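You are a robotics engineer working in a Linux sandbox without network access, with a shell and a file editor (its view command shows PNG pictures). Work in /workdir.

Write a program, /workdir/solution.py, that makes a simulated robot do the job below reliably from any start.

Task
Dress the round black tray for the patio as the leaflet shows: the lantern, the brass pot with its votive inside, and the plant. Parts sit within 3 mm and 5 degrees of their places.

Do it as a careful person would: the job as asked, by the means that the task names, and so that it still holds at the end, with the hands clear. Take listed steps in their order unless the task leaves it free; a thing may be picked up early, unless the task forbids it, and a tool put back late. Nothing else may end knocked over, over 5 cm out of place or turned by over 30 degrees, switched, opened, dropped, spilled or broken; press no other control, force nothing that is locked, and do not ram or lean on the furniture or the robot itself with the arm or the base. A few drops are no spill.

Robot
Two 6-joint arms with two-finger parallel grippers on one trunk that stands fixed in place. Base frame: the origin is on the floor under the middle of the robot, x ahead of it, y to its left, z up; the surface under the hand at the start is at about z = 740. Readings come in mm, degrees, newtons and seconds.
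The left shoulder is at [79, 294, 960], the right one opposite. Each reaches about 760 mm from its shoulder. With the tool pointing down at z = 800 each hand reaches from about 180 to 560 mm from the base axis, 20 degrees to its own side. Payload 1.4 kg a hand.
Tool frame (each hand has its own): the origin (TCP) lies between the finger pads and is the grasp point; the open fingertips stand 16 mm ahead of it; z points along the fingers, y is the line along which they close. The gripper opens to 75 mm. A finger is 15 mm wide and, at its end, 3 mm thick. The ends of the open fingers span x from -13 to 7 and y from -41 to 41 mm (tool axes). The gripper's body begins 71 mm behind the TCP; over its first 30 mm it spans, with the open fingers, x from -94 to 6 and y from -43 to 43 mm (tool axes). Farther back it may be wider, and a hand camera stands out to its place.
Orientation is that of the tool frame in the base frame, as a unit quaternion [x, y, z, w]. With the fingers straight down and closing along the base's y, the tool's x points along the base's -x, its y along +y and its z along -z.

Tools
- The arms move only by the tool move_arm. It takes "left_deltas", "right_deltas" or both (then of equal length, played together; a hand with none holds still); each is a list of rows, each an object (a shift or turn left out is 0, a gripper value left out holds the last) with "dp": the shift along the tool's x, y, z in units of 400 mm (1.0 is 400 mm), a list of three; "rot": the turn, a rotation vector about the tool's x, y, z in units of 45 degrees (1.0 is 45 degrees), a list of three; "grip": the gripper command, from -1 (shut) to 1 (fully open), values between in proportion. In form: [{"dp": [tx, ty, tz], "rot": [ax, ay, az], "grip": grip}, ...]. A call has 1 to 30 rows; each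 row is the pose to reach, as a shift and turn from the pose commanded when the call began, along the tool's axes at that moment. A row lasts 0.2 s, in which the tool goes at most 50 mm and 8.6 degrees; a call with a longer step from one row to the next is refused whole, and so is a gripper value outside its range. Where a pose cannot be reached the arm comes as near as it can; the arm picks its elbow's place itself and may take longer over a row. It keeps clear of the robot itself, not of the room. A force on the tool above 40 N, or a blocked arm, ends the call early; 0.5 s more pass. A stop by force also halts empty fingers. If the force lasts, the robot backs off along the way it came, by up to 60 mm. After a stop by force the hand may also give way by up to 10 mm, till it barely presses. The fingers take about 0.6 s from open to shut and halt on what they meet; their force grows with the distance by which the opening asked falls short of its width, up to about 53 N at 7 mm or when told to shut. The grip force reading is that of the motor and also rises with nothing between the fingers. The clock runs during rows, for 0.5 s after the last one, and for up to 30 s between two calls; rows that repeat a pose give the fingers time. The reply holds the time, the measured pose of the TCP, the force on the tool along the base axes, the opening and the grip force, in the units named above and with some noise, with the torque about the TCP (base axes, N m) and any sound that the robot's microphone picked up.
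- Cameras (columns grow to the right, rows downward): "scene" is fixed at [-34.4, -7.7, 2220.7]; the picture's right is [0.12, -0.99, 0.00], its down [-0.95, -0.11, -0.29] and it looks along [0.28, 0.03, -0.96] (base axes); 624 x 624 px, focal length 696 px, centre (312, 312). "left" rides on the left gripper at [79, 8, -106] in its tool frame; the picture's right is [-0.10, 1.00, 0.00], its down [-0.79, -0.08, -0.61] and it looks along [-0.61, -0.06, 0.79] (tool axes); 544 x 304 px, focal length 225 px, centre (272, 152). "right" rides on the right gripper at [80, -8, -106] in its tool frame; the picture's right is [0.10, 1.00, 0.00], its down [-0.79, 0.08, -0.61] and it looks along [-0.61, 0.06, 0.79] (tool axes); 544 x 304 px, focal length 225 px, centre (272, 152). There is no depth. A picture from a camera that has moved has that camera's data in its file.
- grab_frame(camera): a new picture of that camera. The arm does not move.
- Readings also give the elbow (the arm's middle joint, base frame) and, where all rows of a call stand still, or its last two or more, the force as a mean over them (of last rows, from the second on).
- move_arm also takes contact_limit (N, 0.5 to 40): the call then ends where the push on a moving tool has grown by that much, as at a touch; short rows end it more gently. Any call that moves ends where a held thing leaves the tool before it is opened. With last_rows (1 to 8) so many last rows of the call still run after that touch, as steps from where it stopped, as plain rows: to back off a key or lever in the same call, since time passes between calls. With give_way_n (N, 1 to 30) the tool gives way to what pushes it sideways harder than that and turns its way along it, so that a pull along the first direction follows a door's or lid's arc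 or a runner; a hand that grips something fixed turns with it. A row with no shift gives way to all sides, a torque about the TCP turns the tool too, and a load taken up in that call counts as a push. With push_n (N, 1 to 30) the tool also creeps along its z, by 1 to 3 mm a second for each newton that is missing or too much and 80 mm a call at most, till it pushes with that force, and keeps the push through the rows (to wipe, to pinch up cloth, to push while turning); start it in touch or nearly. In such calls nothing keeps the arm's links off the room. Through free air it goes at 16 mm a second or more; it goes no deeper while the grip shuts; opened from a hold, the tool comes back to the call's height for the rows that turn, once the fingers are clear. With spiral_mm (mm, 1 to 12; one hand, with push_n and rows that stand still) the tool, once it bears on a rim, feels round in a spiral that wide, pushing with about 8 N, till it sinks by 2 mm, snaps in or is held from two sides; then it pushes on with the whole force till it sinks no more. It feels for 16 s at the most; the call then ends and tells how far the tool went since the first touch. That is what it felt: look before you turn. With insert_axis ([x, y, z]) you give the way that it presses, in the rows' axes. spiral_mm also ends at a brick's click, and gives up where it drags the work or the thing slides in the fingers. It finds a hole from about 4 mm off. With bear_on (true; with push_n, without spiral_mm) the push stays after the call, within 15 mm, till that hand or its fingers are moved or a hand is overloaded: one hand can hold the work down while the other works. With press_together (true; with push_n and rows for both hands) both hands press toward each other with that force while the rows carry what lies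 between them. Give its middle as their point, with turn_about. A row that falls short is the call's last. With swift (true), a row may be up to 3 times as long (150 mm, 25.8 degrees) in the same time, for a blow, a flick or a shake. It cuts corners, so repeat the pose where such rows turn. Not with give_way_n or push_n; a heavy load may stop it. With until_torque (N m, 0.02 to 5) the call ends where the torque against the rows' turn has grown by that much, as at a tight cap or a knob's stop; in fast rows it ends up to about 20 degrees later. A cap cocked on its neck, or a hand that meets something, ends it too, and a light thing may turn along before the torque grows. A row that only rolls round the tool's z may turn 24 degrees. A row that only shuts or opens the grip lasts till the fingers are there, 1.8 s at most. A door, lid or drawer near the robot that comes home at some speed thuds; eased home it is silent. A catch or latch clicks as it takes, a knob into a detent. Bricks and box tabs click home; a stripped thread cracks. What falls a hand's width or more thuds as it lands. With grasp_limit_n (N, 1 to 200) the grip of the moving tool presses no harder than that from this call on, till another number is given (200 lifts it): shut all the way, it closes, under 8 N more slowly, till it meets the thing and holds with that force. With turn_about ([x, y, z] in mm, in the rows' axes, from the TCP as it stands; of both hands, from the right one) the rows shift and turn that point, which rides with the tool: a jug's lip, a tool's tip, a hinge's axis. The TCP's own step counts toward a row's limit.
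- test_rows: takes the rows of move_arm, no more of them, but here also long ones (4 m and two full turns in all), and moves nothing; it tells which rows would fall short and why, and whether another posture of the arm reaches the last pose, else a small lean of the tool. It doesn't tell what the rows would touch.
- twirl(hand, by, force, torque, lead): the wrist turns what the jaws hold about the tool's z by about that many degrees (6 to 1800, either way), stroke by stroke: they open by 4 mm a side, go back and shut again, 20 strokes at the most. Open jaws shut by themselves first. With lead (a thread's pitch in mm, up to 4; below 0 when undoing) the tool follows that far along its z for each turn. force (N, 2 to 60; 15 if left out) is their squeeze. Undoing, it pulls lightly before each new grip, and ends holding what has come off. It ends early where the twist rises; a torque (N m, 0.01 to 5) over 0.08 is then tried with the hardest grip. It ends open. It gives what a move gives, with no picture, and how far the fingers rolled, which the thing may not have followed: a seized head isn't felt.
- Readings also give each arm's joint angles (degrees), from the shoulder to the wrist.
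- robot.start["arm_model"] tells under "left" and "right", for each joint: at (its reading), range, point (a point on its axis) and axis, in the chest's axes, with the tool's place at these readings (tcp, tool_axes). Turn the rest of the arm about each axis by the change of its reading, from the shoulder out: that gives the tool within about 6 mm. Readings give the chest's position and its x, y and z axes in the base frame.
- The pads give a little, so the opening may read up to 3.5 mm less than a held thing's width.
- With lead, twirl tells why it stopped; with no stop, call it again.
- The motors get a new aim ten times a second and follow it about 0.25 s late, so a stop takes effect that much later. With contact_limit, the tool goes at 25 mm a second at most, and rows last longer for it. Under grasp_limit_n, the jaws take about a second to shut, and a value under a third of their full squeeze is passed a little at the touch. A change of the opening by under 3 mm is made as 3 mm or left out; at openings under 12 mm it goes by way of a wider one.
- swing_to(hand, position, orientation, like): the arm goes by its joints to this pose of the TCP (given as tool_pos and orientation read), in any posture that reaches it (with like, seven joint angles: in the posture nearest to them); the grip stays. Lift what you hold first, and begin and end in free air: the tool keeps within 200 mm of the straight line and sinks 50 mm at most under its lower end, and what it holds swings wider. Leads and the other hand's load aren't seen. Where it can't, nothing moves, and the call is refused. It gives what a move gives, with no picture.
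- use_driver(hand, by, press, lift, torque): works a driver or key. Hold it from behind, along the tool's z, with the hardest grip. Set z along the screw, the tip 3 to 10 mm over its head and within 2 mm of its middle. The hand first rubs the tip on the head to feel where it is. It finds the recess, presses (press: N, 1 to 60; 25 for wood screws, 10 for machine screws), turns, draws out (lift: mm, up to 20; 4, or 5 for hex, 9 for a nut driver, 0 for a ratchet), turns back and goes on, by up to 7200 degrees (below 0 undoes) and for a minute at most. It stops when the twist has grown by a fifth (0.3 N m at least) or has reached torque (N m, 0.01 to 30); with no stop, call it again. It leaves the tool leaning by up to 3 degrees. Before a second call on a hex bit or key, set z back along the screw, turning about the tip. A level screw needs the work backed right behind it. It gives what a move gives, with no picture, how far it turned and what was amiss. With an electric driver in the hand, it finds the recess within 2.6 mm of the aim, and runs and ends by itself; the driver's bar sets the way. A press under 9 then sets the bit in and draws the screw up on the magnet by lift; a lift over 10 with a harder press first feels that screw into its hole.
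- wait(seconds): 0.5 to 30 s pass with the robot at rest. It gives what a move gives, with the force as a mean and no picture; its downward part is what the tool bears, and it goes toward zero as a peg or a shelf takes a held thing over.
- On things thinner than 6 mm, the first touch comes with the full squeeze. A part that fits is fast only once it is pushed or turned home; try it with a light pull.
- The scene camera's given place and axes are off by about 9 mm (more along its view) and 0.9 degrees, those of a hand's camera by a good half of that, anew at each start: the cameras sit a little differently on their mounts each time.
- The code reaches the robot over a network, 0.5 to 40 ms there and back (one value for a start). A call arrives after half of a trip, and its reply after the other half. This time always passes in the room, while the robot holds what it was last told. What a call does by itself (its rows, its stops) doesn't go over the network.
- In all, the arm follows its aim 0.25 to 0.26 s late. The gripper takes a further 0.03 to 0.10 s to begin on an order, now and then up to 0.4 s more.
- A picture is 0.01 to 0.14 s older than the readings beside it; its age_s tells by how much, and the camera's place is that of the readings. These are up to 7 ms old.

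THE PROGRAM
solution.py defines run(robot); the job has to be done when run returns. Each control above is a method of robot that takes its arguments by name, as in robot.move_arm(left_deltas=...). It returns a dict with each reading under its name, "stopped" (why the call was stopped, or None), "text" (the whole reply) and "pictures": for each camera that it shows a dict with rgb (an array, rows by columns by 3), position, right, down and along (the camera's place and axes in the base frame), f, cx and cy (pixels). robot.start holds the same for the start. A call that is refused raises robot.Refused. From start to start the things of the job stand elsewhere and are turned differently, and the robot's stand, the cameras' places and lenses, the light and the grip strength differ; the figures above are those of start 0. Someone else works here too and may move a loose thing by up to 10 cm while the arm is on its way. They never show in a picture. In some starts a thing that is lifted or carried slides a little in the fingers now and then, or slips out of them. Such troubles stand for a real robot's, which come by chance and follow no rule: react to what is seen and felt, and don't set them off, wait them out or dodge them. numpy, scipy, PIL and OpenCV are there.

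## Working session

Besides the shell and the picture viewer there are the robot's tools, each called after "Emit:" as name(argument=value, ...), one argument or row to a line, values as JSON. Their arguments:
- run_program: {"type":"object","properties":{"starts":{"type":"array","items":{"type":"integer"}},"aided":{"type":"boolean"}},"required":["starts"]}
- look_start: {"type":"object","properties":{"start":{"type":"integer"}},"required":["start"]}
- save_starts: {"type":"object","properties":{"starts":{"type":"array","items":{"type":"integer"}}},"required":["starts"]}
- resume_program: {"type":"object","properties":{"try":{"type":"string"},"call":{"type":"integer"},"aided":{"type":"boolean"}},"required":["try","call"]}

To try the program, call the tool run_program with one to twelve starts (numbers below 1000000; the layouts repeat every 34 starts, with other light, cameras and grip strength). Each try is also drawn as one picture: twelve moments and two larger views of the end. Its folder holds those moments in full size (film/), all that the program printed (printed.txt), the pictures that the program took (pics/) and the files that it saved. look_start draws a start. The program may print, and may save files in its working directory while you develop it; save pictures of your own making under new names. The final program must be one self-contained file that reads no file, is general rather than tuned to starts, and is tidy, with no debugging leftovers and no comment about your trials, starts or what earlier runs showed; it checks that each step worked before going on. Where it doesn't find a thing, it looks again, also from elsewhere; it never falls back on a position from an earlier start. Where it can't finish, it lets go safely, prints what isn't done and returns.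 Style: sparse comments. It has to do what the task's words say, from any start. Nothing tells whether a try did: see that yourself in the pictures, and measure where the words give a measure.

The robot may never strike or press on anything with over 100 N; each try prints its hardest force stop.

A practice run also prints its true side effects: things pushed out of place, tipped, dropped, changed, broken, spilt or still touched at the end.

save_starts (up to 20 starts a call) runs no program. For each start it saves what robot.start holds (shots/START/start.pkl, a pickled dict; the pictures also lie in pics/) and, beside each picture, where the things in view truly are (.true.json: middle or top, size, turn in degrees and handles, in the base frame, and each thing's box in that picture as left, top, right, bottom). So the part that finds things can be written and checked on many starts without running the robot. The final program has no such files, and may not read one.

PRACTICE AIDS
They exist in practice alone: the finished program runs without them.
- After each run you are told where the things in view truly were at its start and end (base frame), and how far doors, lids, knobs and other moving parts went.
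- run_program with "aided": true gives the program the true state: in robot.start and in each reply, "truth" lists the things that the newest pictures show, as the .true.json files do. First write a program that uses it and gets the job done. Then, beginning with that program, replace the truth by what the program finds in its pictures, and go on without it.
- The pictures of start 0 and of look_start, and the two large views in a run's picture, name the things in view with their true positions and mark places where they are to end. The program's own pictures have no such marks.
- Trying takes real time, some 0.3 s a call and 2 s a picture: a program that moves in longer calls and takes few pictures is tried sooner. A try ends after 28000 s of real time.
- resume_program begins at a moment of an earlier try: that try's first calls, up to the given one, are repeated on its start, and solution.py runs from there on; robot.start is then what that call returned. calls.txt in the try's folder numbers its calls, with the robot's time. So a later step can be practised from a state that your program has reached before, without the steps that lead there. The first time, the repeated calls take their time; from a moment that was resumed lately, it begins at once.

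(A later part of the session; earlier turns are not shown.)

```bash
cd /workdir && cat src/a_geom.py src/b_shapes.py src/c_arm.py
```

```text
"""Dress the patio tray as its leaflet shows.

Both arms calibrate themselves from their hand cameras while they work: one Kalman filter holds
the arms' errors and the poses of all parts, and is fed by the parts' outlines in the pictures.
Lengths are in mm, angles in radians, poses are 4 x 4 matrices.
"""
import itertools

import cv2
import numpy as np
from scipy.linalg import block_diag
from scipy.spatial.transform import Rotation

RAD = np.pi / 180
TABLE = 740.
X, Y, Z = 0, 1, 2
norm = np.linalg.norm


class Trouble(Exception):
    """A step did not work out."""


# ---------------------------------------------------------------- poses

def spin(axis, angle):
    angle = np.asarray(angle, float)
    i, j = (axis + 1) % 3, (axis + 2) % 3
    T = np.tile(np.eye(4), angle.shape + (1, 1))
    T[..., i, i] = T[..., j, j] = np.cos(angle)
    T[..., j, i] = np.sin(angle)
    T[..., i, j] = -T[..., j, i]
    return T


def shift(x=0., y=0., z=0.):
    p = np.stack(np.broadcast_arrays(x, y, z), -1)
    T = np.tile(np.eye(4), p.shape[:-1] + (1, 1))
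    T[..., :3, 3] = p
    return T


def pose(R, p):
    T = np.tile(np.eye(4), np.broadcast_shapes(np.shape(R)[:-2], np.shape(p)[:-1]) + (1, 1))
    T[..., :3, :3], T[..., :3, 3] = R, p
    return T


def inverse(T):
    R = T[..., :3, :3].swapaxes(-1, -2)
    return pose(R, -(R @ T[..., :3, 3:])[..., 0])


def carry(T, points):
    return points @ T[..., :3, :3].swapaxes(-1, -2) + T[..., None, :3, 3]


def turn(vector):
    return Rotation.from_rotvec(vector).as_matrix()


def nudged(T, step):
    """T shifted and turned about its own origin, along its parent's axes."""
    step = np.asarray(step, float)
    return pose(turn(step[..., 3:]) @ T[..., :3, :3], T[..., :3, 3] + step[..., :3])


def gap(A, B):
    """The step that nudges B to A."""
    R = A[:3, :3] @ B[:3, :3].T
    return np.r_[A[:3, 3] - B[:3, 3], Rotation.from_matrix(R).as_rotvec()]


def along(axis, origin):
    """A pose whose z is this axis, with its y level."""
    return shift(*origin) @ spin(Z, np.arctan2(axis[Y], axis[X])) @ spin(Y, np.arccos(np.clip(axis[Z], -1, 1)))


def lever(offset):
    """Maps a step about one point to the same step about a point this far from it."""
    M = np.eye(6)
    M[:3, 3:] = np.cross(np.eye(3), offset).T
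    return M


def both(R):
    return block_diag(R[:3, :3], R[:3, :3])


def unit(v):
    return v / np.maximum(norm(v, axis=-1, keepdims=True), 1e-9)


def wrap(angle, period=2 * np.pi):
    return (angle + period / 2) % period - period / 2


def sigmas(mm, degrees):
    return np.r_[np.broadcast_to(mm, 3), np.broadcast_to(degrees, 3) * RAD]


def grid(*axes):
    return [a.ravel() for a in np.meshgrid(*axes, indexing='ij')]


# ---------------------------------------------------------------- kinematics

OFFSET, UPPER, FORE, WRIST, CRANK = 20., 264., 252.24, 74., 13.76 * RAD
TCP = np.array([44., 0., 166.3])
LOW = np.array([-130, -84, 7, -85.5, -85.5, -115]) * RAD
HIGH = np.array([130, 114, 171, 85.5, 85.5, 115]) * RAD


def chain(shoulder, q):
    """The tool's pose, and a point on and the axis of each joint."""
    swing = spin(Z, q[..., 0])
    out, side, up = (swing[..., :3, k] for k in range(3))
    pitch = q[..., 1] + q[..., 2] + q[..., 3]
    points = [shoulder + 0 * out, shoulder + OFFSET * out]
    for length, a in ((UPPER, q[..., 1]), (FORE, q[..., 1] + q[..., 2] - CRANK), (WRIST, pitch)):
        points.append(points[-1] + length * (out * np.sin(a)[..., None] + up * np.cos(a)[..., None]))
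    link = swing @ spin(Y, pitch)
    T = link @ spin(X, -q[..., 4]) @ spin(Z, q[..., 5])
    T[..., :3, 3] = points[-1] + T[..., :3, :3] @ TCP
    axes = [up, side, side, side, -link[..., :3, 0], T[..., :3, 2]]
    return T, np.stack(points + points[-1:], -2), np.stack(axes, -2)


def joints_for(shoulder, T):
    """Joint angles for tool poses; NaN where they are too far."""
    w = T[..., :3, 3] - T[..., :3, :3] @ TCP - shoulder
    swing = np.arctan2(w[..., Y], w[..., X])
    M = spin(Z, -swing) @ T
    pitch = np.arctan2(M[..., 0, 2], M[..., 2, 2]) % (2 * np.pi)
    u = np.hypot(w[..., X], w[..., Y]) - OFFSET - WRIST * np.sin(pitch)
    v = w[..., Z] - WRIST * np.cos(pitch)
    c = (u * u + v * v - UPPER ** 2 - FORE ** 2) / (2 * UPPER * FORE)
    bend = np.arccos(np.where(abs(c) <= 1, c, np.nan))
    lift = np.arctan2(u, v) - np.arctan2(FORE * np.sin(bend), UPPER + FORE * c)
    return np.stack([swing, lift, bend + CRANK, pitch - lift - bend - CRANK,
                     np.arcsin(np.clip(M[..., 1, 2], -1, 1)), np.arctan2(M[..., 1, 0], M[..., 1, 1])], -1)


def within(q, spare=0.):
    return ((q > LOW + spare) & (q < HIGH - spare) & (q[..., 2:3] > 24 * RAD + spare)).all(-1)


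def load_lever(points, axes, spot):
    """Torque at each joint (N m) from one kilogram at this spot."""
    return (np.cross(spot[..., None, :] - points, [0, 0, -9.8e-3]) * axes).sum(-1)


def own_weight(points, axes):
    p = [points[..., k, :] for k in range(5)]
    lumps = ((1.2, (p[1] + p[2]) / 2, 2), (1., (p[2] + p[3]) / 2, 3), (.5, p[3], 3), (.9, p[4] + 60 * axes[..., 5, :], 5))
    return sum(kg * load_lever(points, axes, spot) * (np.arange(6) < last) for kg, spot, last in lumps)


class Belief:
    """The joint covariance of all that is estimated. Each owner takes its corrections by nudge()."""

    def __init__(self):
        self.P = np.zeros((0, 0))
        self.owners = []

    def add(self, owner, sigma):
        self.owners.append(owner)
        self.P = block_diag(self.P, np.diag(np.square(sigma)))
        return np.arange(len(self.P) - len(sigma), len(self.P))

    def reset(self, index, sigma):
        self.P[index] = self.P[:, index] = 0
        self.loosen(index, sigma)

    def loosen(self, index, sigma, axes=None):
        noise = np.diag(np.square(sigma))
        self.P[np.ix_(index, index)] += noise if axes is None else axes @ noise @ axes.T

    def remap(self, index, J):
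        self.P[index] = J @ self.P
        self.P[:, index] = self.P @ J.T

    def fuse(self, measure, H):
        """measure() gives what is still unexplained and its Jacobian; H is its information."""
        total = np.zeros(len(self.P))
        for _ in range(3):
            left, J = measure()
            PJ = self.P @ J.T
            gain = PJ @ np.linalg.solve(np.eye(len(H)) + H @ J @ PJ, H)
            step = gain @ (left + J @ total) - total
            total += step
            for owner in self.owners:
                owner.nudge(step[owner.index])
        self.P -= gain @ PJ.T
        self.P = (self.P + self.P.T) / 2


# ---------------------------------------------------------------- shapes

FOCAL, CENTRE, WIDTH, HEIGHT = 224.7, np.array([271.5, 151.5]), 544, 304
TINTS = np.float32([[1, -.5, -.5], [-1, -.5, -.7], [.5, -.5, 1], [.15, 0, 1], [0, 1, -.6], [0, -1, .1]])
PALE, DARK, BRASS, GOLD, PINK, GREEN = range(6)
ALL, NEAR, FAR = 0, 1, -1
IN, OUT, EITHER = 1, -1, 0


class Shape:
    """A profile, revolved about z or drawn out along y, and the edges that show in a picture.

    rings: radius, height, tint, the side that has the tint, the arc that shows[, centre x, y].
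    walls: radius and height at both ends, tint. lines: two ends, tint; the tint lies to the left.
    """
    PAD, CELL = 40., .5

    def __init__(self, profile, rings=(), walls=(), lines=(), depth=None, paint=(), kg=0., tip=False):
        self.profile = np.array(profile, float)
        self.rings, self.walls, self.lines, self.depth, self.paint, self.kg = rings, walls, lines, depth, paint, kg
        self.tip = tip
        self.radius, self.height = abs(self.profile[:, 0]).max(), self.profile[:, 1].max()
        self.span = np.sqrt(self.radius ** 2 + self.height ** 2 / 4 + (depth or 0) ** 2 / 4)
        self.corner = np.array([-self.radius, 0]) - self.PAD
        cells = ((np.array([self.radius, self.height]) + self.PAD - self.corner) / self.CELL).astype(int)
        solid = np.zeros(cells[::-1] + 1, np.uint8)
        for side in (1,) if depth else (1, -1):
            cv2.fillPoly(solid, [np.int32(np.round((self.profile * [side, 1] - self.corner) / self.CELL))], 1)
        self.field = (cv2.distanceTransform(1 - solid, cv2.DIST_L2, 5)
                      - cv2.distanceTransform(solid, cv2.DIST_L2, 5) + solid) * self.CELL
        if depth:
            self.skin = np.array([(x, y, z) for x, z in subdivide(self.profile, 40) for y in np.linspace(-depth / 2, depth / 2, 15)])
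        else:
            hull = cv2.convexHull(np.float32(np.vstack([self.profile, self.profile * [0, 1]])))[:, 0]
            rim = subdivide(self.profile if self.profile[1, 0] < 5 else np.vstack([hull, hull[:1]]), 22)
            self.skin = np.vstack([circle(r, z, np.linspace(0, 2 * np.pi, int(r / 3) + 4)[1:]) for r, z in rim if r > 2])

    def distance(self, p):
        across = p[..., X] if self.depth else np.hypot(p[..., X], p[..., Y])
        u, v = (across - self.corner[0]) / self.CELL + .5, (p[..., Z] - self.corner[1]) / self.CELL + .5
        i, j = np.clip(u, 0, self.field.shape[1] - 1), np.clip(v, 0, self.field.shape[0] - 1)
        d = self.field[j.astype(int), i.astype(int)] + .7 * self.CELL * np.maximum(abs(u - i), abs(v - j))
        return np.maximum(d, abs(p[..., Y]) - self.depth / 2) if self.depth else d

    def edges(self, T, plain=False):
        """Points, directions, tints and sides of the edges that face a camera; T is the pose it sees."""
        eye = inverse(T)[:3, 3]
        bearing, rows = np.arctan2(eye[Y], eye[X]), []

        def count(length, middle, most):
            return int(np.clip(length * FOCAL / norm(eye - middle) / 3, 4, most))

        def add(points, way, tint, side):
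            rows.append(np.c_[points, way + 0 * points, np.tile([tint, side], (len(points), 1))])

        for r, z, tint, side, arc, *centre in self.rings:
            if plain and centre:
                continue
            middle = np.r_[centre or (0, 0), z]
            a = bearing + np.linspace(0, 2 * np.pi, max(10, count(2 * np.pi * r, middle, 140)), endpoint=False)
            out = circle(1, 0, a)
            sight = unit(eye - middle - r * out)
            keep = (sight[:, Z] > .2) & (arc * (sight * out).sum(1) >= 0)
            add((middle + r * out)[keep], np.cross([0, 0, 1], out[keep]), tint, side)
        for r0, z0, r1, z1, tint in self.walls:
            aside = np.hypot(eye[X], eye[Y])
            if aside > 1.5 * max(r0, r1):
                length = np.hypot(r1 - r0, z1 - z0) * aside / norm(eye - [0, 0, z1])
                f = np.linspace(0, 1, count(length, [0, 0, z1], 30))[:, None]
                for side in (1, -1):
                    a = bearing + side * np.arccos(r0 / aside)
                    ends = circle(r0, z0, a), circle(r1, z1, a)
                    add(ends[0] + f * (ends[1] - ends[0]), side * unit(ends[1] - ends[0]), tint, IN)
                if self.tip:
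                    across = circle(1, 0, bearing + np.pi / 2)
                    down, a = np.cross(across, unit(eye)), np.linspace(-1.1, 1.1, 6)[:, None]
                    down *= -np.sign(down[Z])
                    add([0, 0, r0] + r0 * (down * np.cos(a) + across * np.sin(a)), across * np.cos(a) - down * np.sin(a), tint, IN)
        for a, b, tint in self.lines:
            a, b = np.array(a, float), np.array(b, float)
            n = count(norm(b - a), (a + b) / 2, 40)
            add(a + (np.arange(n)[:, None] + .5) / n * (b - a), unit(b - a), tint, IN)
        return np.vstack(rows)

    def sketch(self, round_one):
        """A few of the edges, as seen from above and, for a round shape, from the side of its x."""
        eye = np.array([200., 0, 400] if round_one else [0, 0, 500.])
        edges = self.edges(shift(*-eye), True)
        edges = edges[~self.hides(edges[:, :3], eye, 2., -.8)]
        return edges[::len(edges) // 40 + 1]

    def hides(self, points, eye, start, skin):
        """Which of these points, given in its own frame, it hides from the eye."""
        sight = unit(eye - points)
        middle = [0, 0, self.height / 2] - points
        nearest = (middle * sight).sum(1)
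        hidden = (norm(middle - nearest[:, None] * sight, axis=1) < self.span) & (nearest > -self.span)
        if hidden.any():
            t = np.maximum(nearest[hidden] - self.span, start)[:, None] + np.arange(0, 2 * self.span, max(1.5, 2 * skin))
            inside = self.distance(points[hidden, None] + sight[hidden, None] * t[..., None]) < skin
            hidden[hidden] = (inside & (t < norm(eye - points[hidden], axis=1)[:, None])).any(1)
        return hidden


def circle(r, z, a):
    return np.stack([r * np.cos(a), r * np.sin(a), z + 0 * a], -1)


def subdivide(points, step):
    points = np.asarray(points, float)
    parts = [np.linspace(a, b, int(norm(b - a) / step) + 1, endpoint=False) for a, b in zip(points, points[1:])]
    return np.vstack(parts + [points[-1:]])


def outline(corners, tint):
    return [(a, b, tint) for a, b in zip(corners, corners[1:])]


HOLES = circle(33.5, 78., (45 + 90 * np.arange(4)) * RAD)
SOCKETS = circle(59.5, 40., (45 + 90 * np.arange(4)) * RAD)
FINGER = np.array([[-42, 0, -37.9], [-16.7, 0, 1.6], [-4.5, 0, 15.4], [5.7, 0, 15.3], [7.2, 2.1, 14.1],
                   [9.3, 5.7, -15.4], [12.5, 18.1, -53.8], [17.4, 15.1, -63.2]])
OPEN = 75.

SHAPES = {
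    'tray': Shape(
        [(0, 0), (159.5, 0), (161, 19.5), (157.5, 19.5), (156, 6), (0, 6)],
        [(160.7, 18, DARK, IN, FAR), (159, 3.5, DARK, IN, NEAR), (155, 8.3, PALE, IN, FAR)],
        paint=[(130, 6, 'black'), (60, 6, 'black')]),
    'lantern base': Shape(
        [(0, 0), (56, 0), (59.5, 4), (59.5, 15.5), (55.3, 15.5), (55.3, 7), (28.2, 7), (28.2, 27.5), (24, 27.5), (24, 7), (0, 7)],
        [(59.25, 15.3, PALE, IN, ALL), (55.15, 14.7, PALE, OUT, FAR), (28.2, 27.3, PALE, IN, ALL), (24, 27, PALE, OUT, ALL)],
        paint=[(52, 10, 'white'), (35, 10, 'white'), (4, 20, 'white')], kg=.15),
    'candle': Shape(
        [(0, 0), (23, 0), (23, 79.5), (4, 78), (3, 90), (0, 90)],
        [(22.4, 79.5, PALE, IN, FAR), (22.9, 1.3, PALE, IN, NEAR)], [(23, 6, 23, 76, PALE)],
        paint=[(14, 79, 'cream'), (14, 40, 'cream'), (14, 5, 'cream')], kg=.08),
    'sleeve': Shape(
        [(48.2, 0), (54, 0), (54, 149.5), (48.2, 149.5), (48.2, 0)],
        [(54.1, 149.2, PALE, IN, ALL), (48.2, 149.4, PALE, OUT, ALL), (53.8, .9, PALE, IN, NEAR)], [(54, 5, 54, 145, PALE)],
        paint=[(51, 149, 'white')], kg=.2),
    'lantern lid': Shape(
        [(0, 0), (47, 0), (47, 6), (55, 6), (55, 10.5), (41, 15), (40, 21), (9, 25), (11, 27), (11, 42.5), (0, 42.5)],
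        [(55.3, 10.2, PALE, IN, ALL), (40.1, 20.7, PALE, IN, NEAR), (41.2, 16.8, PALE, OUT, NEAR),
         (11.4, 41, PALE, OUT, FAR), (10.9, 26.3, PALE, OUT, NEAR)],
        paint=[(48, 12, 'white'), (30, 22, 'white'), (5, 42, 'black')], kg=.1),
    'pot': Shape(
        [(0, 0), (42, 0), (52, 16), (52.5, 61.5), (48.6, 61.5), (48.6, 20), (41, 4.5), (23, 4.5), (23, 12), (21, 12), (21, 4.5), (0, 4.5)],
        [(52.3, 61.3, BRASS, IN, ALL), (48.6, 61.3, BRASS, OUT, ALL), (41.4, 5, BRASS, IN, FAR),
         (22.1, 12, BRASS, OUT, FAR), (20.4, 5.6, BRASS, IN, FAR)],
        paint=[(46, 60, 'brass'), (25, 30, 'brass')], kg=.2),
    'votive': Shape(
        [(0, 0), (20, 0), (20, 43.5), (17.5, 43.5), (17.5, 37), (0, 37)],
        [(19.8, 43, PINK, IN, FAR), (17.8, 37.3, PALE, IN, FAR), (17.6, 43, PALE, IN, NEAR), (19.5, .8, PINK, IN, NEAR)],
        [(20, 4, 20, 40, PINK)], paint=[(18.5, 42, 'pink'), (7, 40, 'cream')], kg=.05),
    'pot lid': Shape(
        [(0, 0), (47.5, 0), (47.5, 5), (52.3, 5), (52.3, 9.5), (30, 21), (5, 27), (8, 31), (8, 44), (0, 44.5)],
        [(52.1, 9.5, GOLD, IN, ALL), (6.7, 42.5, BRASS, IN, ALL)],
        paint=[(45, 12, 'brass'), (22, 22, 'brass')], kg=.1),
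    'planter': Shape(
        [(0, 0), (53, 0), (56.3, 97), (51.1, 97), (51.1, 77.5), (0, 77.5)],
        [(56.6, 96.7, PALE, IN, ALL), (51.1, 96.6, PALE, OUT, ALL)]
        + [(r, z, PALE, side, ALL, x, y) for x, y, z in HOLES for r, side in ((7.2, IN), (4.4, OUT))],
        paint=[(53.8, 97, 'white'), (12, 80, 'moss')], kg=.4),
    'sprig': Shape(
        [(0, 0), (3.5, 2), (3.5, 62), (17, 72), (22, 90), (22, 118), (12, 136), (0, 138)],
        walls=[(3.5, 5, 3.5, 55, GREEN)], kg=.02, tip=True),
    'block': Shape(
        [(-55, 0), (55, 0), (55, 40), (-55, 40)], depth=110,
        lines=outline([(55, 55, 40), (-55, 55, 40), (-55, -55, 40), (55, -55, 40), (55, 55, 40)], PALE),
        rings=[(4.6, z, PALE, OUT, ALL, x, y) for x, y, z in SOCKETS],
        paint=[(48, 40, 'white'), (20, 40, 'white')]),
    'leaflet': Shape(
        [(0, 0), (193, 0), (193, 4), (134, 4), (134, 265)], depth=420,
        lines=outline([(80, 210, 158), (0, 210, 1), (0, -210, 1), (80, -210, 158)], PALE)),
    'hand': Shape(
        [(0, 0), (9, 0), (9, 9)],
        lines=outline((FINGER + [0, OPEN / 2, 0])[::-1], DARK) + outline((FINGER + [0, OPEN / 2, 0]) * [1, -1, 1], DARK)),
}


# ---------------------------------------------------------------- arms

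MOUNTS = {'left': (-28.441, -31.367, 91.766), 'right': (-30.581, -27.72, 81.083)}
ZERO, WOBBLE, LASH, FLEX, FOOT, LENS = (slice(6 * k, 6 * k + 6) for k in range(6))
WOBBLE_SIZE = np.array([.06, .06, .07, .12, .12, .1]) * RAD
STIFFNESS = np.array([80., 80, 80, 10, 10, 10])


class Friction:
    """Learns how far each joint's command has to lead the joint."""

    def __init__(self):
        self.x = np.r_[np.zeros(6), .33, .45, .3, 1, 1, 1, 0, -.03, -.04, 0, -.5, 0, 0, .125, .16, .35, .1, 0, 0]
        self.P = np.diag(np.r_[[.12] * 6, .08, [.15] * 5, 0, .02, .02, .2, .3, 0, 0, .025, .025, .2, .2, 0, 0] ** 2)

    @staticmethod
    def terms(way, torque, per_kg):
        diagonal = [np.eye(6) * v[..., None] for v in (1 + 0 * way, way, torque, way * abs(torque))]
        return np.concatenate(diagonal + [-(per_kg / STIFFNESS / RAD)[..., None]], -1)

    def expect_load(self, kg):
        self.x[-1] = kg
        self.P[-1] = self.P[:, -1] = 0
        self.P[-1, -1] = (kg / 2) ** 2

    def learn(self, terms, lead, travel):
        self.P[:6, :6] += np.diag(np.full(6, .02 ** 2 + .07 ** 2 * min(travel, 1)))
        noise = .17 ** 2 + (lead - terms @ self.x) ** 2 / 6
        gain = self.P @ terms.T @ np.linalg.inv(terms @ self.P @ terms.T + np.diag(noise))
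        self.x += gain @ (lead - terms @ self.x)
        self.P -= gain @ terms @ self.P


class Arm:
    """One arm: where it truly is, and moves that make up for its friction."""

    def __init__(self, job, name):
        self.job, self.name, self.side = job, name, 1 if name == 'left' else -1
        self.shoulder = np.array([60., 300. * self.side, 960.])
        self.error = np.zeros(36)
        self.error[LASH] = np.array([-.17, -.07, -.03, -.07, -.09, -.08]) * RAD
        self.error[FLEX] = np.array([0, .07, .05, .7, 1., 0]) * RAD
        self.error[FOOT] = sigmas((9, 0, -3), (0, -1, 0))
        self.index = job.belief.add(self, np.r_[
            np.array([.8, .8, .8, 2.5, 1.5, 1.5]) * RAD, WOBBLE_SIZE, np.full(6, .05 * RAD),
            np.array([0, .06, .08, .3, .4, 0]) * RAD, sigmas((7, 2, 3), (.4, .6, 0)), sigmas((4.5, 3, 6), .45)])
        start = job.robot.start
        self.q = self.command = self.reading(start)
        self.width, self.opening = start[name + '_width'], OPEN
        camera = np.r_[start['pictures'][name]['position'], 1]
        self.mount = pose(turn(np.array(MOUNTS[name]) * RAD), (inverse(chain(self.shoulder, self.q)[0]) @ camera)[:3])
        self.lash = np.zeros(6)
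        self.friction = Friction()
        self.held = None
        self.hand_looks = 0

    def nudge(self, step):
        self.error += step

    def reading(self, reply):
        a, s = reply[self.name + '_joint angles'], -self.side
        q = np.array([s * a[0], a[1], a[3], a[4], s * (90 - a[5]), s * a[6]]) * RAD
        T, points, axes = chain(self.shoulder, q)
        J = np.cross(axes, T[:3, 3] - points).T
        return q + J.T @ np.linalg.solve(J @ J.T + 30 ** 2 * 20 * np.eye(3), reply[self.name + '_tool_pos'] - T[:3, 3])

    def torques(self, q):
        T, points, axes = chain(self.shoulder, q)
        spot = self.held.T @ [0, 0, self.held.shape.height / 2, 1] if self.held else np.array([0, 0, 0, 1.])
        per_kg = load_lever(points, axes, (T @ spot)[..., :3])
        return own_weight(points, axes) + (self.held.shape.kg if self.held else 0) * per_kg, per_kg

    def slack(self, q, lash):
        e = self.error
        return e[ZERO] + e[WOBBLE] + e[LASH] * lash + e[FLEX] * self.torques(q)[0]

    def footing(self):
        return nudged(shift(*self.shoulder), self.error[FOOT]) @ shift(*-self.shoulder)

    def links(self, q, lash=0.):
        T, points, axes = chain(self.shoulder, q + self.slack(q, lash))
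        foot = self.footing()
        return foot @ T, carry(foot, points), axes @ foot[:3, :3].T

    def tool(self):
        return self.links(self.q, self.lash)[0]

    def lens(self):
        return nudged(self.mount, self.error[LENS])

    def camera(self):
        return self.tool() @ self.lens()

    def solve(self, T, lash=0.):
        """The readings at which the tool truly has these poses."""
        bent = joints_for(self.shoulder, inverse(self.footing()) @ T)
        return bent - self.slack(bent - self.slack(bent, lash), lash)

    def jacobian(self, spot, with_lens=False):
        """How a spot that rides on the tool, or on the camera, depends on all estimates."""
        T, points, axes = self.links(self.q, self.lash)
        joints = np.c_[np.cross(axes, spot - points), axes].T
        lens = lever(spot - (T @ self.lens())[:3, 3]) @ both(T) * with_lens
        J = np.zeros((6, len(self.job.belief.P)))
        J[:, self.index] = np.hstack([joints, joints, joints * self.lash, joints * self.torques(self.q)[0],
                                      lever(spot - points[0]), lens])
        return J

    def moved(self, q, via=()):
        """Follows the play in the joints to a new reading, and lets the local calibration fade."""
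        for step in np.diff([self.q, *via, q], axis=0):
            self.lash = np.clip(self.lash + step / (.2 * RAD), -1, 1)
        keep = np.exp(-norm(q - self.q) / (35 * RAD))
        P, index = self.job.belief.P, self.index[WOBBLE]
        P[index] *= keep
        P[:, index] *= keep
        self.job.belief.loosen(index, WOBBLE_SIZE * np.sqrt(1 - keep ** 2))
        self.error[WOBBLE] *= keep
        self.q = q

    def send(self, commands, opening=None, **limits):
        """Plays joint commands, one to a row. False if the robot cut them short."""
        if opening is not None:
            self.opening = opening
        commands = np.clip(commands, LOW - 2.2 * RAD, HIGH + 2.2 * RAD)
        for first in range(0, len(commands), 30):
            part = commands[first:first + 30]
            steps = inverse(chain(self.shoulder, self.command)[0]) @ chain(self.shoulder, part)[0]
            turns = Rotation.from_matrix(steps[:, :3, :3]).as_rotvec() / (45 * RAD)
            rows = [{'dp': (T[:3, 3] / 400).tolist(), 'rot': w.tolist(), 'grip': 2 * self.opening / OPEN - 1}
                    for T, w in zip(steps, turns)]
            self.reply = self.job.robot.move_arm(**{self.name + '_deltas': rows}, **limits)
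            self.command, self.width = part[-1], self.reply[self.name + '_width']
            short = any('out of reach' in key for key in self.reply)
            if short or self.reply['stopped']:
                dbg('CUT', self.name, self.reply['text'][:300], [k for k in self.reply if 'reach' in k])
                self.command = self.reading(self.reply)
                return False
        return True

    def play(self, path, opening=None, touching=False, hold=1):
        """Follows joint readings, one to a row, with the commands leading by the friction."""
        path = np.vstack([self.q, path])
        steps = np.diff(path, axis=0)
        way = np.sign(steps) * (abs(steps).sum(0) > .08 * RAD)
        way = np.vstack([way[:1], way])
        for k in range(1, len(way)):
            way[k] = np.where(abs(steps[k - 1]) > .003 * RAD, way[k], way[k - 1])
        commands = path + Friction.terms(way, *self.torques(path)) @ self.friction.x * RAD
        rows = [self.command]
        for u in commands:
            size = gap(*chain(self.shoulder, np.array([u, rows[-1]]))[0])
            n = int(max(norm(size[:3]) / 46, norm(size[3:]) / (8 * RAD))) + 1
            rows.extend(np.linspace(rows[-1], u, n + 1)[1:])
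        done = self.send(rows[1:] + rows[-1:] * hold, opening)
        q = self.reading(self.reply)
        run = np.where(np.logical_and.accumulate((way[1:] == way[-1])[::-1])[::-1], steps, 0).sum(0)
        ran = way[-1] * (run + q - path[-1]) > .15 * RAD
        self.moved(q, [q - run - q + path[-1]] if done and len(steps) > 1 and (abs(run - steps.sum(0)) > .1 * RAD).any() else ())
        if not done:
            raise Trouble(f'the {self.name} arm was stopped')
        if not touching:
            terms = Friction.terms(way[-1], *self.torques(q))
            self.friction.learn(terms[ran], (self.command - q)[ran] / RAD, norm(path[-1] - path[0]))
        dbg('play', self.name[0], len(rows), 'q', q / RAD, 'err', (q - path[-1]) / RAD, 'way', way[-1].astype(int), level=2)

    def travel(self, legs, speed=40., opening=None, touching=False):
        """Runs along legs of closely spaced joint readings, easing in and out of each."""
        path = []
        for leg in legs:
            T = chain(self.shoulder, leg)[0]
            length = np.maximum(norm(np.diff(T[:, :3, 3], axis=0), axis=1), norm(np.diff(leg, axis=0), axis=1) * 330)
            way = np.r_[0, np.cumsum(length + 1e-9)]
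            pace = np.minimum(np.arange(int(way[-1] / speed) + 3) + 1, 3.)
            f = np.cumsum(np.minimum(pace, pace[::-1]))
            path.append(np.column_stack([np.interp(f / f[-1] * way[-1], way, joint) for joint in leg.T]))
        self.play(np.vstack(path), opening, touching)

    def line(self, goal, start=None):
        """Joint readings along the straight line to a tool pose."""
        start = self.tool() if start is None else start
        step = gap(goal, start)
        n = int(max(norm(step[:3]) / 12, norm(step[3:]) / (4 * RAD))) + 2
        return self.solve(nudged(start, np.linspace(0, 1, n)[:, None] * step))

    def glide(self, goal, speed=2., touching=False):
        """A slow straight move that ends as exactly at a tool pose as the joints allow."""
        start, end = self.tool(), self.solve(goal, self.lash)
        end = self.solve(goal, np.clip(self.lash + (end - self.q) / (.2 * RAD), -1, 1))
        step = gap(goal, start)
        f = np.linspace(0, 1, int(np.clip(max(norm(step[:3]), 200 * norm(step[3:])) / speed, 3, 26)) + 1)[:, None]
        path = self.solve(nudged(start, f * step))
        if not np.isfinite(path).all() or not within(end, -2 * RAD):
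            raise Trouble(f'the {self.name} arm cannot reach that far')
        self.play((path + (1 - f) * (self.q - path[0]) + f * (end - path[-1]))[1:], touching=touching)

    def grip(self, opening, newtons=200):
        """Sets the fingers, with the joints relaxed to the middle of their friction."""
        rest = self.q + Friction.terms(np.zeros(6), *self.torques(self.q)) @ self.friction.x * RAD
        done = self.send(np.linspace(self.command, rest, 3)[[1, 2, 2, 2, 2, 2]], opening, grasp_limit_n=newtons)
        for _ in range(8 * (opening == 0)):
            before = self.width
            done = done and self.send(np.array([rest] * 3))
            if before - self.width < .4:
                break
        self.moved(self.reading(self.reply))
        if not done:
            raise Trouble(f'the {self.name} hand was stopped')
```

```bash
cd /workdir && cat src/d_vision.py src/e_scene.py
```

```text
# ---------------------------------------------------------------- seeing

WOOD = np.array([.56, .44, .31])


class Thing:
    """A thing and its pose: in the room, or in the tool frame of the arm that holds it."""

    def __init__(self, belief, name):
        self.belief, self.name, self.shape = belief, name, SHAPES[name]
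        self.index = belief.add(self, np.zeros(6))
        self.T = self.holder = None
        self.missed = 0

    def nudge(self, step):
        if self.T is not None:
            self.T = nudged(self.T, step)

    def put(self, T, sigma):
        self.T, self.holder, self.missed = T, None, 0
        self.belief.reset(self.index, sigma)

    def pose(self):
        return self.holder.tool() @ self.T if self.holder else self.T

    def spot(self):
        return self.pose()[:3, 3]

    def tilt(self):
        return np.arccos(np.clip(self.pose()[Z, Z], -1, 1))

    def jacobian(self):
        J = self.holder.jacobian(self.spot()) if self.holder else np.zeros((6, len(self.belief.P)))
        J[:, self.index] = both(self.holder.tool()) if self.holder else np.eye(6)
        return J

    def loosen(self, mm, degrees=0., about=None):
        """Allows for a shift along the room's axes, and for a turn about some point."""
        axes = lever(np.zeros(3) if about is None else self.spot() - about)
        self.belief.loosen(self.index, sigmas(mm, degrees), both(self.holder.tool()).T @ axes if self.holder else axes)

    def hand_to(self, arm):
        """From now on it rides with this arm, or with None stands in the room."""
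        T, J = self.pose(), self.jacobian()
        if arm:
            J = both(arm.tool()).T @ (J - arm.jacobian(T[:3, 3]))
            T = inverse(arm.tool()) @ T
            arm.held = self
            arm.friction.expect_load(self.shape.kg)
        elif self.holder:
            self.holder.held = None
            self.holder.friction.expect_load(0)
        self.belief.remap(self.index, J)
        self.T, self.holder = T, arm


def pixels(points):
    return points[..., :2] / np.maximum(points[..., 2:], 1.) * FOCAL + CENTRE


def sample(image, uv, how=cv2.INTER_LINEAR):
    count = uv.size // 2
    flat = np.zeros((count // 256 + 1, 256, 2), np.float32)
    flat.reshape(-1, 2)[:count] = uv.reshape(-1, 2)
    return cv2.remap(image, flat, None, how).reshape(flat.size // 2, -1)[:count].reshape(uv.shape[:-1] + image.shape[2:])


class Fit:
    """A pose in the camera frame, its information matrix and how well its edges matched."""

    def __init__(self, T, H, count, match):
        self.T, self.H, self.count, self.match = T, H, count, match


class View:
    """One picture from a hand camera."""

    def __init__(self, rgb, arm):
        self.arm, self.rgb = arm, rgb
        self.lab = cv2.GaussianBlur(cv2.cvtColor(np.float32(rgb) / 255, cv2.COLOR_RGB2Lab), (0, 0), .7)
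        self.slopes = {}
        self.free = np.ones((HEIGHT, WIDTH), np.uint8)
        self.fits = {}
        self.camera = arm.camera()

    def mask_hand(self):
        T, half = inverse(self.arm.lens()), self.arm.width / 2
        finger = np.vstack([FINGER, [[-60, 0, -60], [12, 0, -63]]]) + [0, half, 0]
        rail = np.array([[x, y, z] for x, z in ((12, -61), (17, -64), (12, -100), (-60, -100)) for y in (-half - 20, half + 20)])
        for points in (finger[[0, 1, 2, 3, 4, 5, 9, 8]], finger[[0, 5, 6, 7, 9, 8]], rail):
            for side in (1, -1):
                cv2.fillConvexPoly(self.free, cv2.convexHull(np.int32(pixels(carry(T, points * [1, side, 1])) + .5)), 0)
        self.free = cv2.erode(self.free, np.ones((7, 7), np.uint8), borderValue=0)

    def shows(self, points):
        return (points[..., Z] > 25) & (sample(self.free, pixels(points), cv2.INTER_NEAREST) > 0)

    def slope(self, tint, blur):
        """The direction in which a tint grows, faded out where it hardly does."""
        if (tint, blur) not in self.slopes:
            image = cv2.GaussianBlur(self.lab @ TINTS[tint], (0, 0), blur)
            g = np.dstack([cv2.Sobel(image, cv2.CV_32F, 1, 0), cv2.Sobel(image, cv2.CV_32F, 0, 1)]) * (blur + .5) / 8
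            self.slopes[tint, blur] = g / np.sqrt((g * g).sum(2, keepdims=True) + 3)
        return self.slopes[tint, blur] * self.free[..., None]

    def score(self, edges, poses, blur):
        """How well the edges lie on the picture's, for each of many poses."""
        points = carry(poses, edges[:, :3])
        uv = pixels(points)
        way = unit(pixels(carry(poses, edges[:, :3] + .2 * edges[:, 3:6])) - uv)
        total = np.zeros(uv.shape[:-1])
        for tint in np.unique(edges[:, 6]).astype(int):
            k = edges[:, 6] == tint
            g = sample(self.slope(tint, blur), uv[:, k])
            fit = g[..., 0] * way[:, k, 1] - g[..., 1] * way[:, k, 0]
            total[:, k] = np.where(edges[k, 7] == EITHER, abs(fit), fit * edges[k, 7])
        return np.maximum(total * total * total, -.2), self.shows(points)

    def visible(self, shape, T, others):
        edges = shape.edges(T)
        if len(edges):
            edges = edges[self.shows(carry(T, edges[:, :3]))]
        if len(edges) and shape is not SHAPES['hand']:
            edges = edges[~shape.hides(edges[:, :3], inverse(T)[:3, 3], 2., -.8)]
        for other, there in others:
            if len(edges):
                back = inverse(there)
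                edges = edges[~other.hides(carry(back @ T, edges[:, :3]), back[:3, 3], 4., 1.5)]
        return edges

    def linear(self, edges, T):
        """Each edge point's pixel, its normal there, and how a step of the pose moves it along that."""
        points = carry(T, edges[:, :3])
        uv = pixels(points)
        way = unit(pixels(carry(T, edges[:, :3] + .2 * edges[:, 3:6])) - uv)
        normal = np.c_[way[:, 1], -way[:, 0]]
        g = np.c_[normal, -(normal * points[:, :2]).sum(1) / points[:, Z]] * FOCAL / points[:, 2:]
        return uv, normal, np.c_[g, np.cross(points - T[:3, 3], g)]

    def offsets(self, edges, uv, normal, reach):
        """How far along its normal each edge point lies from the picture's edge, and that edge's strength."""
        s = np.arange(-reach - 1, reach + 1.1, .5)
        lab = sample(self.lab, uv[:, None] + normal[:, None] * s[:, None], cv2.INTER_CUBIC)
        change, s = lab[:, 2:] - lab[:, :-2], s[2:-2]
        size = norm(change, axis=2)
        wanted = (change * TINTS[edges[:, 6].astype(int), None]).sum(2)
        wanted = np.where(edges[:, 7:] == EITHER, size, np.minimum(size, 3 * wanted * edges[:, 7:]))[:, 1:-1]
        a, b, c = size[:, :-2], size[:, 1:-1], size[:, 2:]
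        peaks = np.where((b >= a) & (b >= c), np.maximum(wanted, 0), 0)
        k = np.arange(len(uv)), (np.sqrt(peaks) * np.exp(-(s / reach) ** 2)).argmax(1)
        fine = .25 * (a - c)[k] / np.minimum((a - 2 * b + c)[k], -1e-6)
        return s[k[1]] + np.clip(fine, -.5, .5), peaks[k]

    def search(self, edges, T, S, spread):
        """The best of many poses drawn from the covariance S, which is worth so many pixels."""
        random = np.random.default_rng(0)
        edges = edges[::max(1, len(edges) // 110)]
        values, axes = np.linalg.eigh(S)
        root, best, scale = axes * np.sqrt(np.maximum(values, 0)), np.zeros(6), 1.
        while spread * scale > .5:
            blur = float(np.clip(np.round(spread * scale / 4), .5, 4))
            draws = best + scale * random.normal(size=(int(np.clip(250 * spread * scale, 300, 4000)), 6))
            draws[0] = best
            score = self.score(edges, nudged(T, draws @ root.T), blur)[0].mean(1)
            best, scale = draws[(score - .003 * (draws ** 2).sum(1)).argmax()], scale * .35
        return nudged(T, root @ best)

    def fit(self, shape, T, S, others=()):
        """Lays a shape's edges on the picture's, starting from the pose T with the covariance S."""
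        edges, start = self.visible(shape, T, others), T
        if len(edges) < 14:
            return None
        G = self.linear(edges, T)[2]
        spread = np.percentile(np.sqrt(((G @ S) * G).sum(1)), 80)
        if spread > 1:
            T = self.search(edges, T, S, spread)
            edges = self.visible(shape, T, others)
            if len(edges) < 14:
                return None
        for reach in (3, 2.5, 2, 2, 2):
            uv, normal, G = self.linear(edges, T)
            d, strength = self.offsets(edges, uv, normal, reach)
            weight = np.clip((strength - .8) / 4, 0, 1) / (1 + (d / (.28 * reach)) ** 2) ** 1.5 / .45 ** 2
            swell = edges[:, 7] * weight
            pull, total = G.T @ swell, abs(swell).sum() + 1 / .15 ** 2
            H = G.T @ (G * weight[:, None]) - np.outer(pull, pull) / total
            b = G.T @ (weight * d) - pull * (swell @ d) / total
            off = gap(T, start)
            step = S @ np.linalg.solve(np.eye(6) + H @ S, b + H @ off) - off
            T, b = nudged(T, step), b - H @ step
        rest = np.linalg.solve(H + np.diag(sigmas(30, 20) ** -2), b)
        fit = Fit(T, H, len(edges), np.mean((abs(d) < .9) & (strength > 1.8)))
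        fit.rest, fit.edges = rest, edges
        fit.d, fit.weight, fit.G = d, weight, G  # dbg
        return fit

    def colours(self, wood):
        """Masks of the parts' colours, with the light's cast taken out by the table's colour."""
        h, s, v = cv2.split(cv2.cvtColor(cv2.GaussianBlur(np.float32(self.rgb), (0, 0), .8) * np.float32(WOOD / wood), cv2.COLOR_RGB2HSV))
        masks = {'black': (v < .42) & (s < .3), 'white': (v > .38) & (s < .22),
                 'cream': (v > .42) & (s > .09) & (s < .36) & (h > 36) & (h < 70),
                 'brass': (h > 24) & (h < 62) & ((s > .62) | (h > 43) & (s > .35)),
                 'pink': ((h > 320) | (h < 24)) & (s > .14),
                 'moss': (h > 54) & (h < 115) & (s > .15) & (v < .55)}
        return {name: np.uint8(mask) * self.free for name, mask in masks.items()}


# ---------------------------------------------------------------- the scene

LEAVES = 101.
SPRIG_PROBES = np.array(
    [(r, z, 0) for r, z in ((0, 72), (0, 86), (0, 101), (0, 116), (0, 130), (12, 85), (-12, 85), (13, 102), (-13, 102), (11, 119), (-11, 119))]
    + [(0, z, 1) for z in (4, 12, 20, 28, 36, 44, 52)]
    + [(r, z, 2) for r, z in ((28, 85), (-28, 85), (28, 115), (-28, 115), (0, 145), (14, 141), (-14, 141))]
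    + [(r, z, 3) for r, z in ((0, -6), (9, 15), (-9, 15), (9, 35), (-9, 35), (12, 54), (-12, 54))], float)
SLAB = Shape([(-160, 0), (160, 0), (160, 75), (-160, 75)], depth=1040), shift(z=822)
TRUNK = Shape([(-130, 0), (50, 0), (50, 550), (-130, 550)], depth=280), shift(z=890)


class Scene:
    """All that is known about the arms and the things, and the ways to learn more by looking."""

    def __init__(self, robot):
        self.robot, self.belief = robot, Belief()
        self.left, self.right = self.arms = [Arm(self, name) for name in ('left', 'right')]
        self.parts = {name: Thing(self.belief, name) for name in SHAPES if name not in ('hand', 'sprig')}
        self.sprigs = [Thing(self.belief, 'sprig') for _ in HOLES]
        self.tray, self.planter = self.parts['tray'], self.parts['planter']
        self.wood = {}

    def known(self):
        return [thing for thing in [*self.parts.values(), *self.sprigs] if thing.T is not None]

    def other(self, arm):
        return self.right if arm is self.left else self.left

    def look(self, arm, *first):
        """Takes a picture and refines all estimates by it."""
        picture = self.robot.grab_frame(camera=arm.name)['pictures'][arm.name]
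        axes = Rotation.from_matrix(np.transpose([picture[k] for k in ('right', 'down', 'along')])).as_matrix()
        arm.moved(joints_for(arm.shoulder, pose(axes, picture['position']) @ inverse(arm.mount)))
        view = View(picture['rgb'], arm)
        dbg_view(self, view, 'before')
        if arm.hand_looks < 4 and arm.width > OPEN - 1 and not arm.held:
            self.see_hand(view)
        view.mask_hand()
        eye = arm.camera()[:3, 3]
        rest = sorted(self.known(), key=lambda thing: norm(thing.spot() - eye) / thing.shape.radius ** .5)
        for thing in [*first, *(thing for thing in rest if thing not in first)]:
            self.track(view, thing)
        view.camera, view.q, view.lash = arm.camera(), arm.q, arm.lash
        dbg_view(self, view, 'after', first)
        return view

    def absorb(self, fit, relative, blur):
        H = np.linalg.solve(np.eye(6) + fit.H * blur ** 2, fit.H)

        def measure():
            T, J = relative()
            return gap(fit.T, T) + fit.rest, J

        self.belief.fuse(measure, H)

    def see_hand(self, view):
        arm = view.arm

        def relative():
            lens, J = arm.lens(), np.zeros((6, len(self.belief.P)))
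            J[:, arm.index[LENS]] = -both(lens).T @ lever(-lens[:3, 3])
            return inverse(lens), J

        T, J = relative()
        fit = view.fit(SHAPES['hand'], T, J @ self.belief.P @ J.T)
        dbg('hand', arm.name, fit and (fit.count, round(fit.match, 2)))
        if fit and fit.match > .6:
            self.absorb(fit, relative, sigmas(.25, .25))
            arm.hand_looks += 1

    def relative(self, arm, thing):
        """A thing's pose as an arm's camera sees it, and how that depends on the estimates."""
        camera = arm.camera()
        return inverse(camera) @ thing.pose(), both(camera).T @ (thing.jacobian() - arm.jacobian(thing.spot(), True))

    def in_front(self, arm, thing):
        back = inverse(arm.camera())
        solids = [(other.shape, other.pose()) for other in self.known() if other is not thing] + [SLAB]
        return [(shape, back @ T) for shape, T in solids]

    def track(self, view, thing):
        """Refines the estimates by one thing's outline. A thing that has moved a little is followed."""
        arm = view.arm
        T, J = self.relative(arm, thing)
        if norm(T[:3, 3]) > 700 or not len(view.visible(thing.shape, T, ())):
            return None
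        S, others = J @ self.belief.P @ J.T, self.in_front(arm, thing)
        fit = view.fit(thing.shape, T, S, others)
        if fit and fit.count >= 45 and fit.match < .6 and thing.name not in ('leaflet', 'sprig'):
            room = both(arm.camera()).T
            slip = ((4, 4, 4), (4, 4, 4)) if thing.holder else ((5, 5, .3), (.3, .3, 4))
            again = view.fit(thing.shape, T, S + room * sigmas(*slip) ** 2 @ room.T, others)
            if again and again.match > max(.55, fit.match + .2) and again.count > .7 * fit.count:
                dbg('moved', thing.name, fit.match, again.match, gap(again.T, fit.T) / sigmas(1, 1))
                thing.loosen(*slip)
                fit = again
        view.fits[thing] = fit
        if fit and fit.match > .45:
            self.absorb(fit, lambda: self.relative(arm, thing), sigmas((.2, .2, .4), .35))
            thing.missed = 0
        elif fit and fit.count >= 30 and fit.match < .25:
            thing.missed += 1
        return fit

    def revisit(self, views, thing):
        """Tracks a newly found thing in earlier pictures."""
        for view in views:
            arm = view.arm
            now = arm.q, arm.lash
            arm.moved(view.q)
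            arm.lash = view.lash
            self.track(view, thing)
            view.camera = arm.camera()
            arm.moved(now[0])
            arm.lash = now[1]

    def colours(self, view):
        if not hasattr(view, 'masks'):
            view.masks = view.colours(self.wood.get(view.arm, 235 * WOOD))
        return view.masks

    def learn_wood(self, views):
        """The table's colour in an arm's camera, taken from around the tray."""
        found = []
        for view in views:
            ring = carry(inverse(view.camera), self.tray.spot() + circle(185, 0, np.arange(0, 6.28, .02)))
            found.extend(sample(view.rgb, pixels(ring))[view.shows(ring)])
            vars(view).pop('masks', None)
        found = np.array(found, float)
        self.wood[views[0].arm] = np.median(found[found[:, 0] > 1.4 * found[:, 2]], axis=0)

    def candidates(self, views, shape, xs, ys, z=TABLE, yaws=None, blur=1.5, count=4):
        """The likeliest poses of a shape standing on a grid of places, best first."""
        x, y = grid(xs, ys)
        spots = np.c_[x, y, z + 0 * x]
        painted, seen = np.zeros((2, len(shape.paint) or 1, len(x)))
        for view, (k, (r, height, colour)) in itertools.product(views, enumerate(shape.paint)):
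            ring = circle(r, height, np.arange(8) * np.pi / 4)
            points = carry(inverse(view.camera), spots[:, None] + ring)
            seen[k] += view.shows(points).mean(1)
            painted[k] += (sample(self.colours(view)[colour], pixels(points), cv2.INTER_NEAREST) * (points[..., Z] > 25)).mean(1)
        paint = (painted / (seen + .15) + .05).prod(0) ** (1 / len(painted)) if shape.paint else 1 + 0 * x
        for thing in self.known():
            if thing.name not in ('tray', 'sprig') and not thing.holder and z == TABLE:
                paint *= thing.shape.distance(carry(inverse(thing.T), spots + [0, 0, 2])) > shape.radius - 25
        chosen = np.argsort(-paint)[:min((paint > .25).sum(), 16000)]
        scores = np.zeros((len(chosen), 1 if yaws is None else len(yaws)))
        for k in range(scores.shape[1] * bool(len(chosen))):
            total, weight = 0, .4
            for view in views:
                sight = view.camera[:3, 3] - spots[chosen]
                facing = np.arctan2(sight[:, Y], sight[:, X]) if yaws is None else yaws[k]
                edges = shape.sketch(yaws is None)
                poses = inverse(view.camera) @ shift(*spots[chosen].T) @ spin(Z, facing)
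                score, shown = view.score(edges, poses, blur)
                near = np.clip(400 / norm(sight, axis=1), 0, 1) ** 2
                total, weight = total + near * (score * shown).mean(1), weight + near * shown.mean(1)
            scores[:, k] = total / weight * paint[chosen]
        found = []
        for i in np.argsort(-scores.max(1)) if len(chosen) else ():
            if all(norm(spots[chosen[i]] - T[:3, 3]) > 20 for T in found):
                found.append(shift(*spots[chosen[i]]) @ spin(Z, 0 if yaws is None else yaws[scores[i].argmax()]))
                dbg('  cand', spots[chosen[i]], round(scores[i].max(), 2), round(paint[chosen[i]], 2), level=2)
                if len(found) == count:
                    break
        return found

    def turn_planter(self, views, T):
        """The planter's pose, turned so that its holes lie on those in the pictures."""
        poses = T @ spin(Z, np.arange(0, 90, 3) * RAD)
        dots = np.vstack([hole + circle(r, 0, np.arange(8) * np.pi / 4) for hole in HOLES for r in (3, 6)])
        total = 0
        for view in views:
            points = carry(inverse(view.camera) @ poses, dots)
            light = view.lab[..., 0]
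            rough = abs(cv2.GaussianBlur(light, (0, 0), .6) - cv2.GaussianBlur(light, (0, 0), 2.5))
            clear = ~SHAPES['planter'].hides(carry(poses, dots).reshape(-1, 3) - T[:3, 3], view.camera[:3, 3] - T[:3, 3], 6., 3.)
            total = total + (np.minimum(sample(rough, pixels(points)), 8) * view.shows(points) * clear.reshape(len(poses), -1)).sum(1)
        return poses[np.argmax(total)]

    def find(self, thing, views, z=TABLE, near=None):
        """Searches pictures for a thing wherever it may stand. True if it was found."""
        xs, ys, yaws, blur, doubt = np.arange(130, 860, 4.), np.arange(-660, 720, 4.), None, 1.5, 5
        if thing is self.tray:
            xs, ys, blur, doubt = np.arange(200, 640, 8.), np.arange(-260, 340, 8.), 4, 20
        elif thing.name == 'leaflet':
            x, y, _ = self.tray.spot()
            xs, ys, yaws, blur = x + np.arange(150, 350, 5.), y + np.arange(-220, 220, 7.), np.arange(-12, 13, 2) * RAD, 2
        elif thing.name == 'block':
            yaws, blur = np.arange(0, 90, 9) * RAD, 2
        if near is not None:
            xs, ys = xs[abs(xs - near[X]) < 170], ys[abs(ys - near[Y]) < 170]
        thing.T, thing.holder, best = None, None, (.5, None)
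        for T in self.candidates(views, thing.shape, xs, ys, z, yaws, blur):
            if thing is self.planter:
                T = self.turn_planter(views, T)
            good, count = 0, 12
            for view in views:
                back = inverse(view.camera)
                S = both(back) * sigmas((doubt, doubt, doubt / 2), (doubt / 8, doubt / 8, 3)) ** 2 @ both(back).T
                others = [(other.shape, back @ other.pose()) for other in self.known()] + [(SLAB[0], back @ SLAB[1])]
                fit = norm((back @ T)[:3, 3]) < 700 and view.fit(thing.shape, back @ T, S, others)
                if fit:
                    good, count = good + fit.match * fit.count, count + fit.count
            dbg('  try', thing.name, T[:3, 3], round(good / count, 2), count, level=2)
            if good / count > best[0] + .1 * (best[1] is not None):
                best = good / count, T
        if best[1] is not None:
            thing.put(best[1], sigmas((doubt, doubt, .15), (.1, .1, 5)))
            self.revisit(sorted(views, key=lambda view: norm(view.camera[:3, 3] - thing.spot())), thing)
        dbg('find', thing.name, thing.T is not None and thing.spot(), round(best[0], 2))
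        return thing.T is not None

    def greenery(self, view):
        """How green each pixel is, and the height of what may hide a sprig there."""
        rgb = cv2.GaussianBlur(np.float32(view.rgb), (0, 0), .8) * np.float32(WOOD / self.wood[view.arm])
        red, green, blue = cv2.split(rgb)
        excess = (green - np.maximum(red, blue)) / (green + red + .03)
        cover = np.where(view.free > 0, 0, 2000).astype(np.float32)
        back = inverse(view.camera)
        solids = [(thing.shape, thing.pose()) for thing in self.known() if thing.name not in ('tray', 'sprig', 'leaflet')]
        for shape, T in solids + [SLAB]:
            points = carry(T, shape.skin)
            seen = carry(back, points)
            seen = seen[seen[:, Z] > 15]
            if len(seen) > 2:
                inside = cv2.fillConvexPoly(np.zeros_like(view.free), cv2.convexHull(np.int32(pixels(seen))), 1)
                cover = np.maximum(cover, np.float32(inside * points[:, Z].max()))
                if shape is self.planter.shape:
                    excess -= .08 * inside
        return np.clip((excess - .03) / .09, 0, 1) * view.free, cover

    @staticmethod
    def sprig_score(maps, middles, axes):
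        """How well sprigs fit the pictures, given the middle of their leaves and the way their tops point."""
        total, weight = np.zeros((2, 4, len(middles)))
        for view, (green, cover) in maps:
            eye = view.camera[:3, 3]
            across = unit(np.cross(axes, eye - middles))
            points = middles[:, None] + SPRIG_PROBES[:, :1] * across[:, None] + (SPRIG_PROBES[:, 1:2] - LEAVES) * axes[:, None]
            seen = carry(inverse(view.camera), points)
            uv = pixels(seen)
            value = sample(green, uv)
            counts = view.shows(seen) & ((value > .5) | (sample(cover, uv, cv2.INTER_NEAREST) < points[..., Z]))
            near = np.clip(400 / norm(eye - middles, axis=1), 0, 1.3) ** 2
            for k in range(4):
                group = SPRIG_PROBES[:, 2] == k
                total[k] += near * (value * counts)[:, group].mean(1)
                weight[k] += near * counts[:, group].mean(1)
        leaves, stem, by_leaves, by_stem = total / (weight + .12)
        low = np.minimum(middles[:, Z] - 21 - 12 * abs(axes[:, Z]), middles[:, Z] - LEAVES * axes[:, Z] - 3) - TABLE
        return leaves * (.6 + .6 * stem - .35 * by_stem - .3 * by_leaves) - .015 * np.maximum(-low, 0) - .003 * np.clip(low, 0, 20)

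    def find_sprigs(self, views, sprigs):
        """Searches pictures for these sprigs; those that do not show become unknown."""
        maps = [(view, self.greenery(view)) for view in views]
        random = np.random.default_rng(0)
        spots = np.column_stack(grid(np.arange(130, 870, 7.), np.arange(-700, 330, 7.), TABLE + np.array([22, 40, 62, 106])))
        heading, rise = grid(np.arange(0, 360, 8) * RAD, np.array([0, 18, -18, 38]) * RAD)
        ways = np.vstack([circle(np.cos(rise), np.sin(rise), heading), [0, 0, 1]])

        def erase(sprig):
            for view, (green, cover) in maps:
                seen = carry(inverse(view.camera) @ sprig.pose(), sprig.shape.skin * [1.1, 1.1, 1])
                for part in (seen[sprig.shape.skin[:, Z] > 60], seen[sprig.shape.skin[:, Z] < 65]):
                    if part[:, Z].min() > 15:
                        hull = cv2.convexHull(np.int32(pixels(part)))
                        cv2.fillConvexPoly(green, hull, 0)
                        cv2.fillConvexPoly(cover, hull, 2000)

        for sprig in self.sprigs:
            if sprig in sprigs:
                sprig.T = sprig.holder = None
            elif sprig.T is not None:
                erase(sprig)
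        for sprig in sprigs:
            total, weight = 0, .3
            for view, (green, cover) in maps:
                seen = carry(inverse(view.camera), spots)
                value = sample(cv2.blur(green, (7, 7)), pixels(seen))
                counts = view.shows(seen) & ((value > .4) | (sample(cover, pixels(seen), cv2.INTER_NEAREST) < spots[:, Z]))
                total, weight = total + value * counts, weight + counts
            likely = total / weight - .001 * (spots[:, Z] - TABLE)
            middles = spots[np.argsort(-likely)[:400]][random.permutation(400)[:110]]
            middles, axes = np.repeat(middles, len(ways), 0), np.tile(ways, (len(middles), 1))
            for mm, share, keep in ((5, .12, 25), (3, .07, 10), (2, .04, 4), (1, .02, 1)):
                best = np.argsort(-self.sprig_score(maps, middles, axes))[:keep].repeat(1500 // keep)
                middles = middles[best] + random.normal(size=(len(best), 3)) * mm
                axes = unit(axes[best] + random.normal(size=(len(best), 3)) * share)
            scores = self.sprig_score(maps, middles, axes)
            k = scores.argmax()
            dbg('sprig', middles[k] - 32 * axes[k], axes[k], scores[k])
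            if scores[k] < .5:
                return
            sprig.put(along(axes[k], middles[k] - LEAVES * axes[k]), sigmas(4, 3))
            self.revisit(views, sprig)
            erase(sprig)
```

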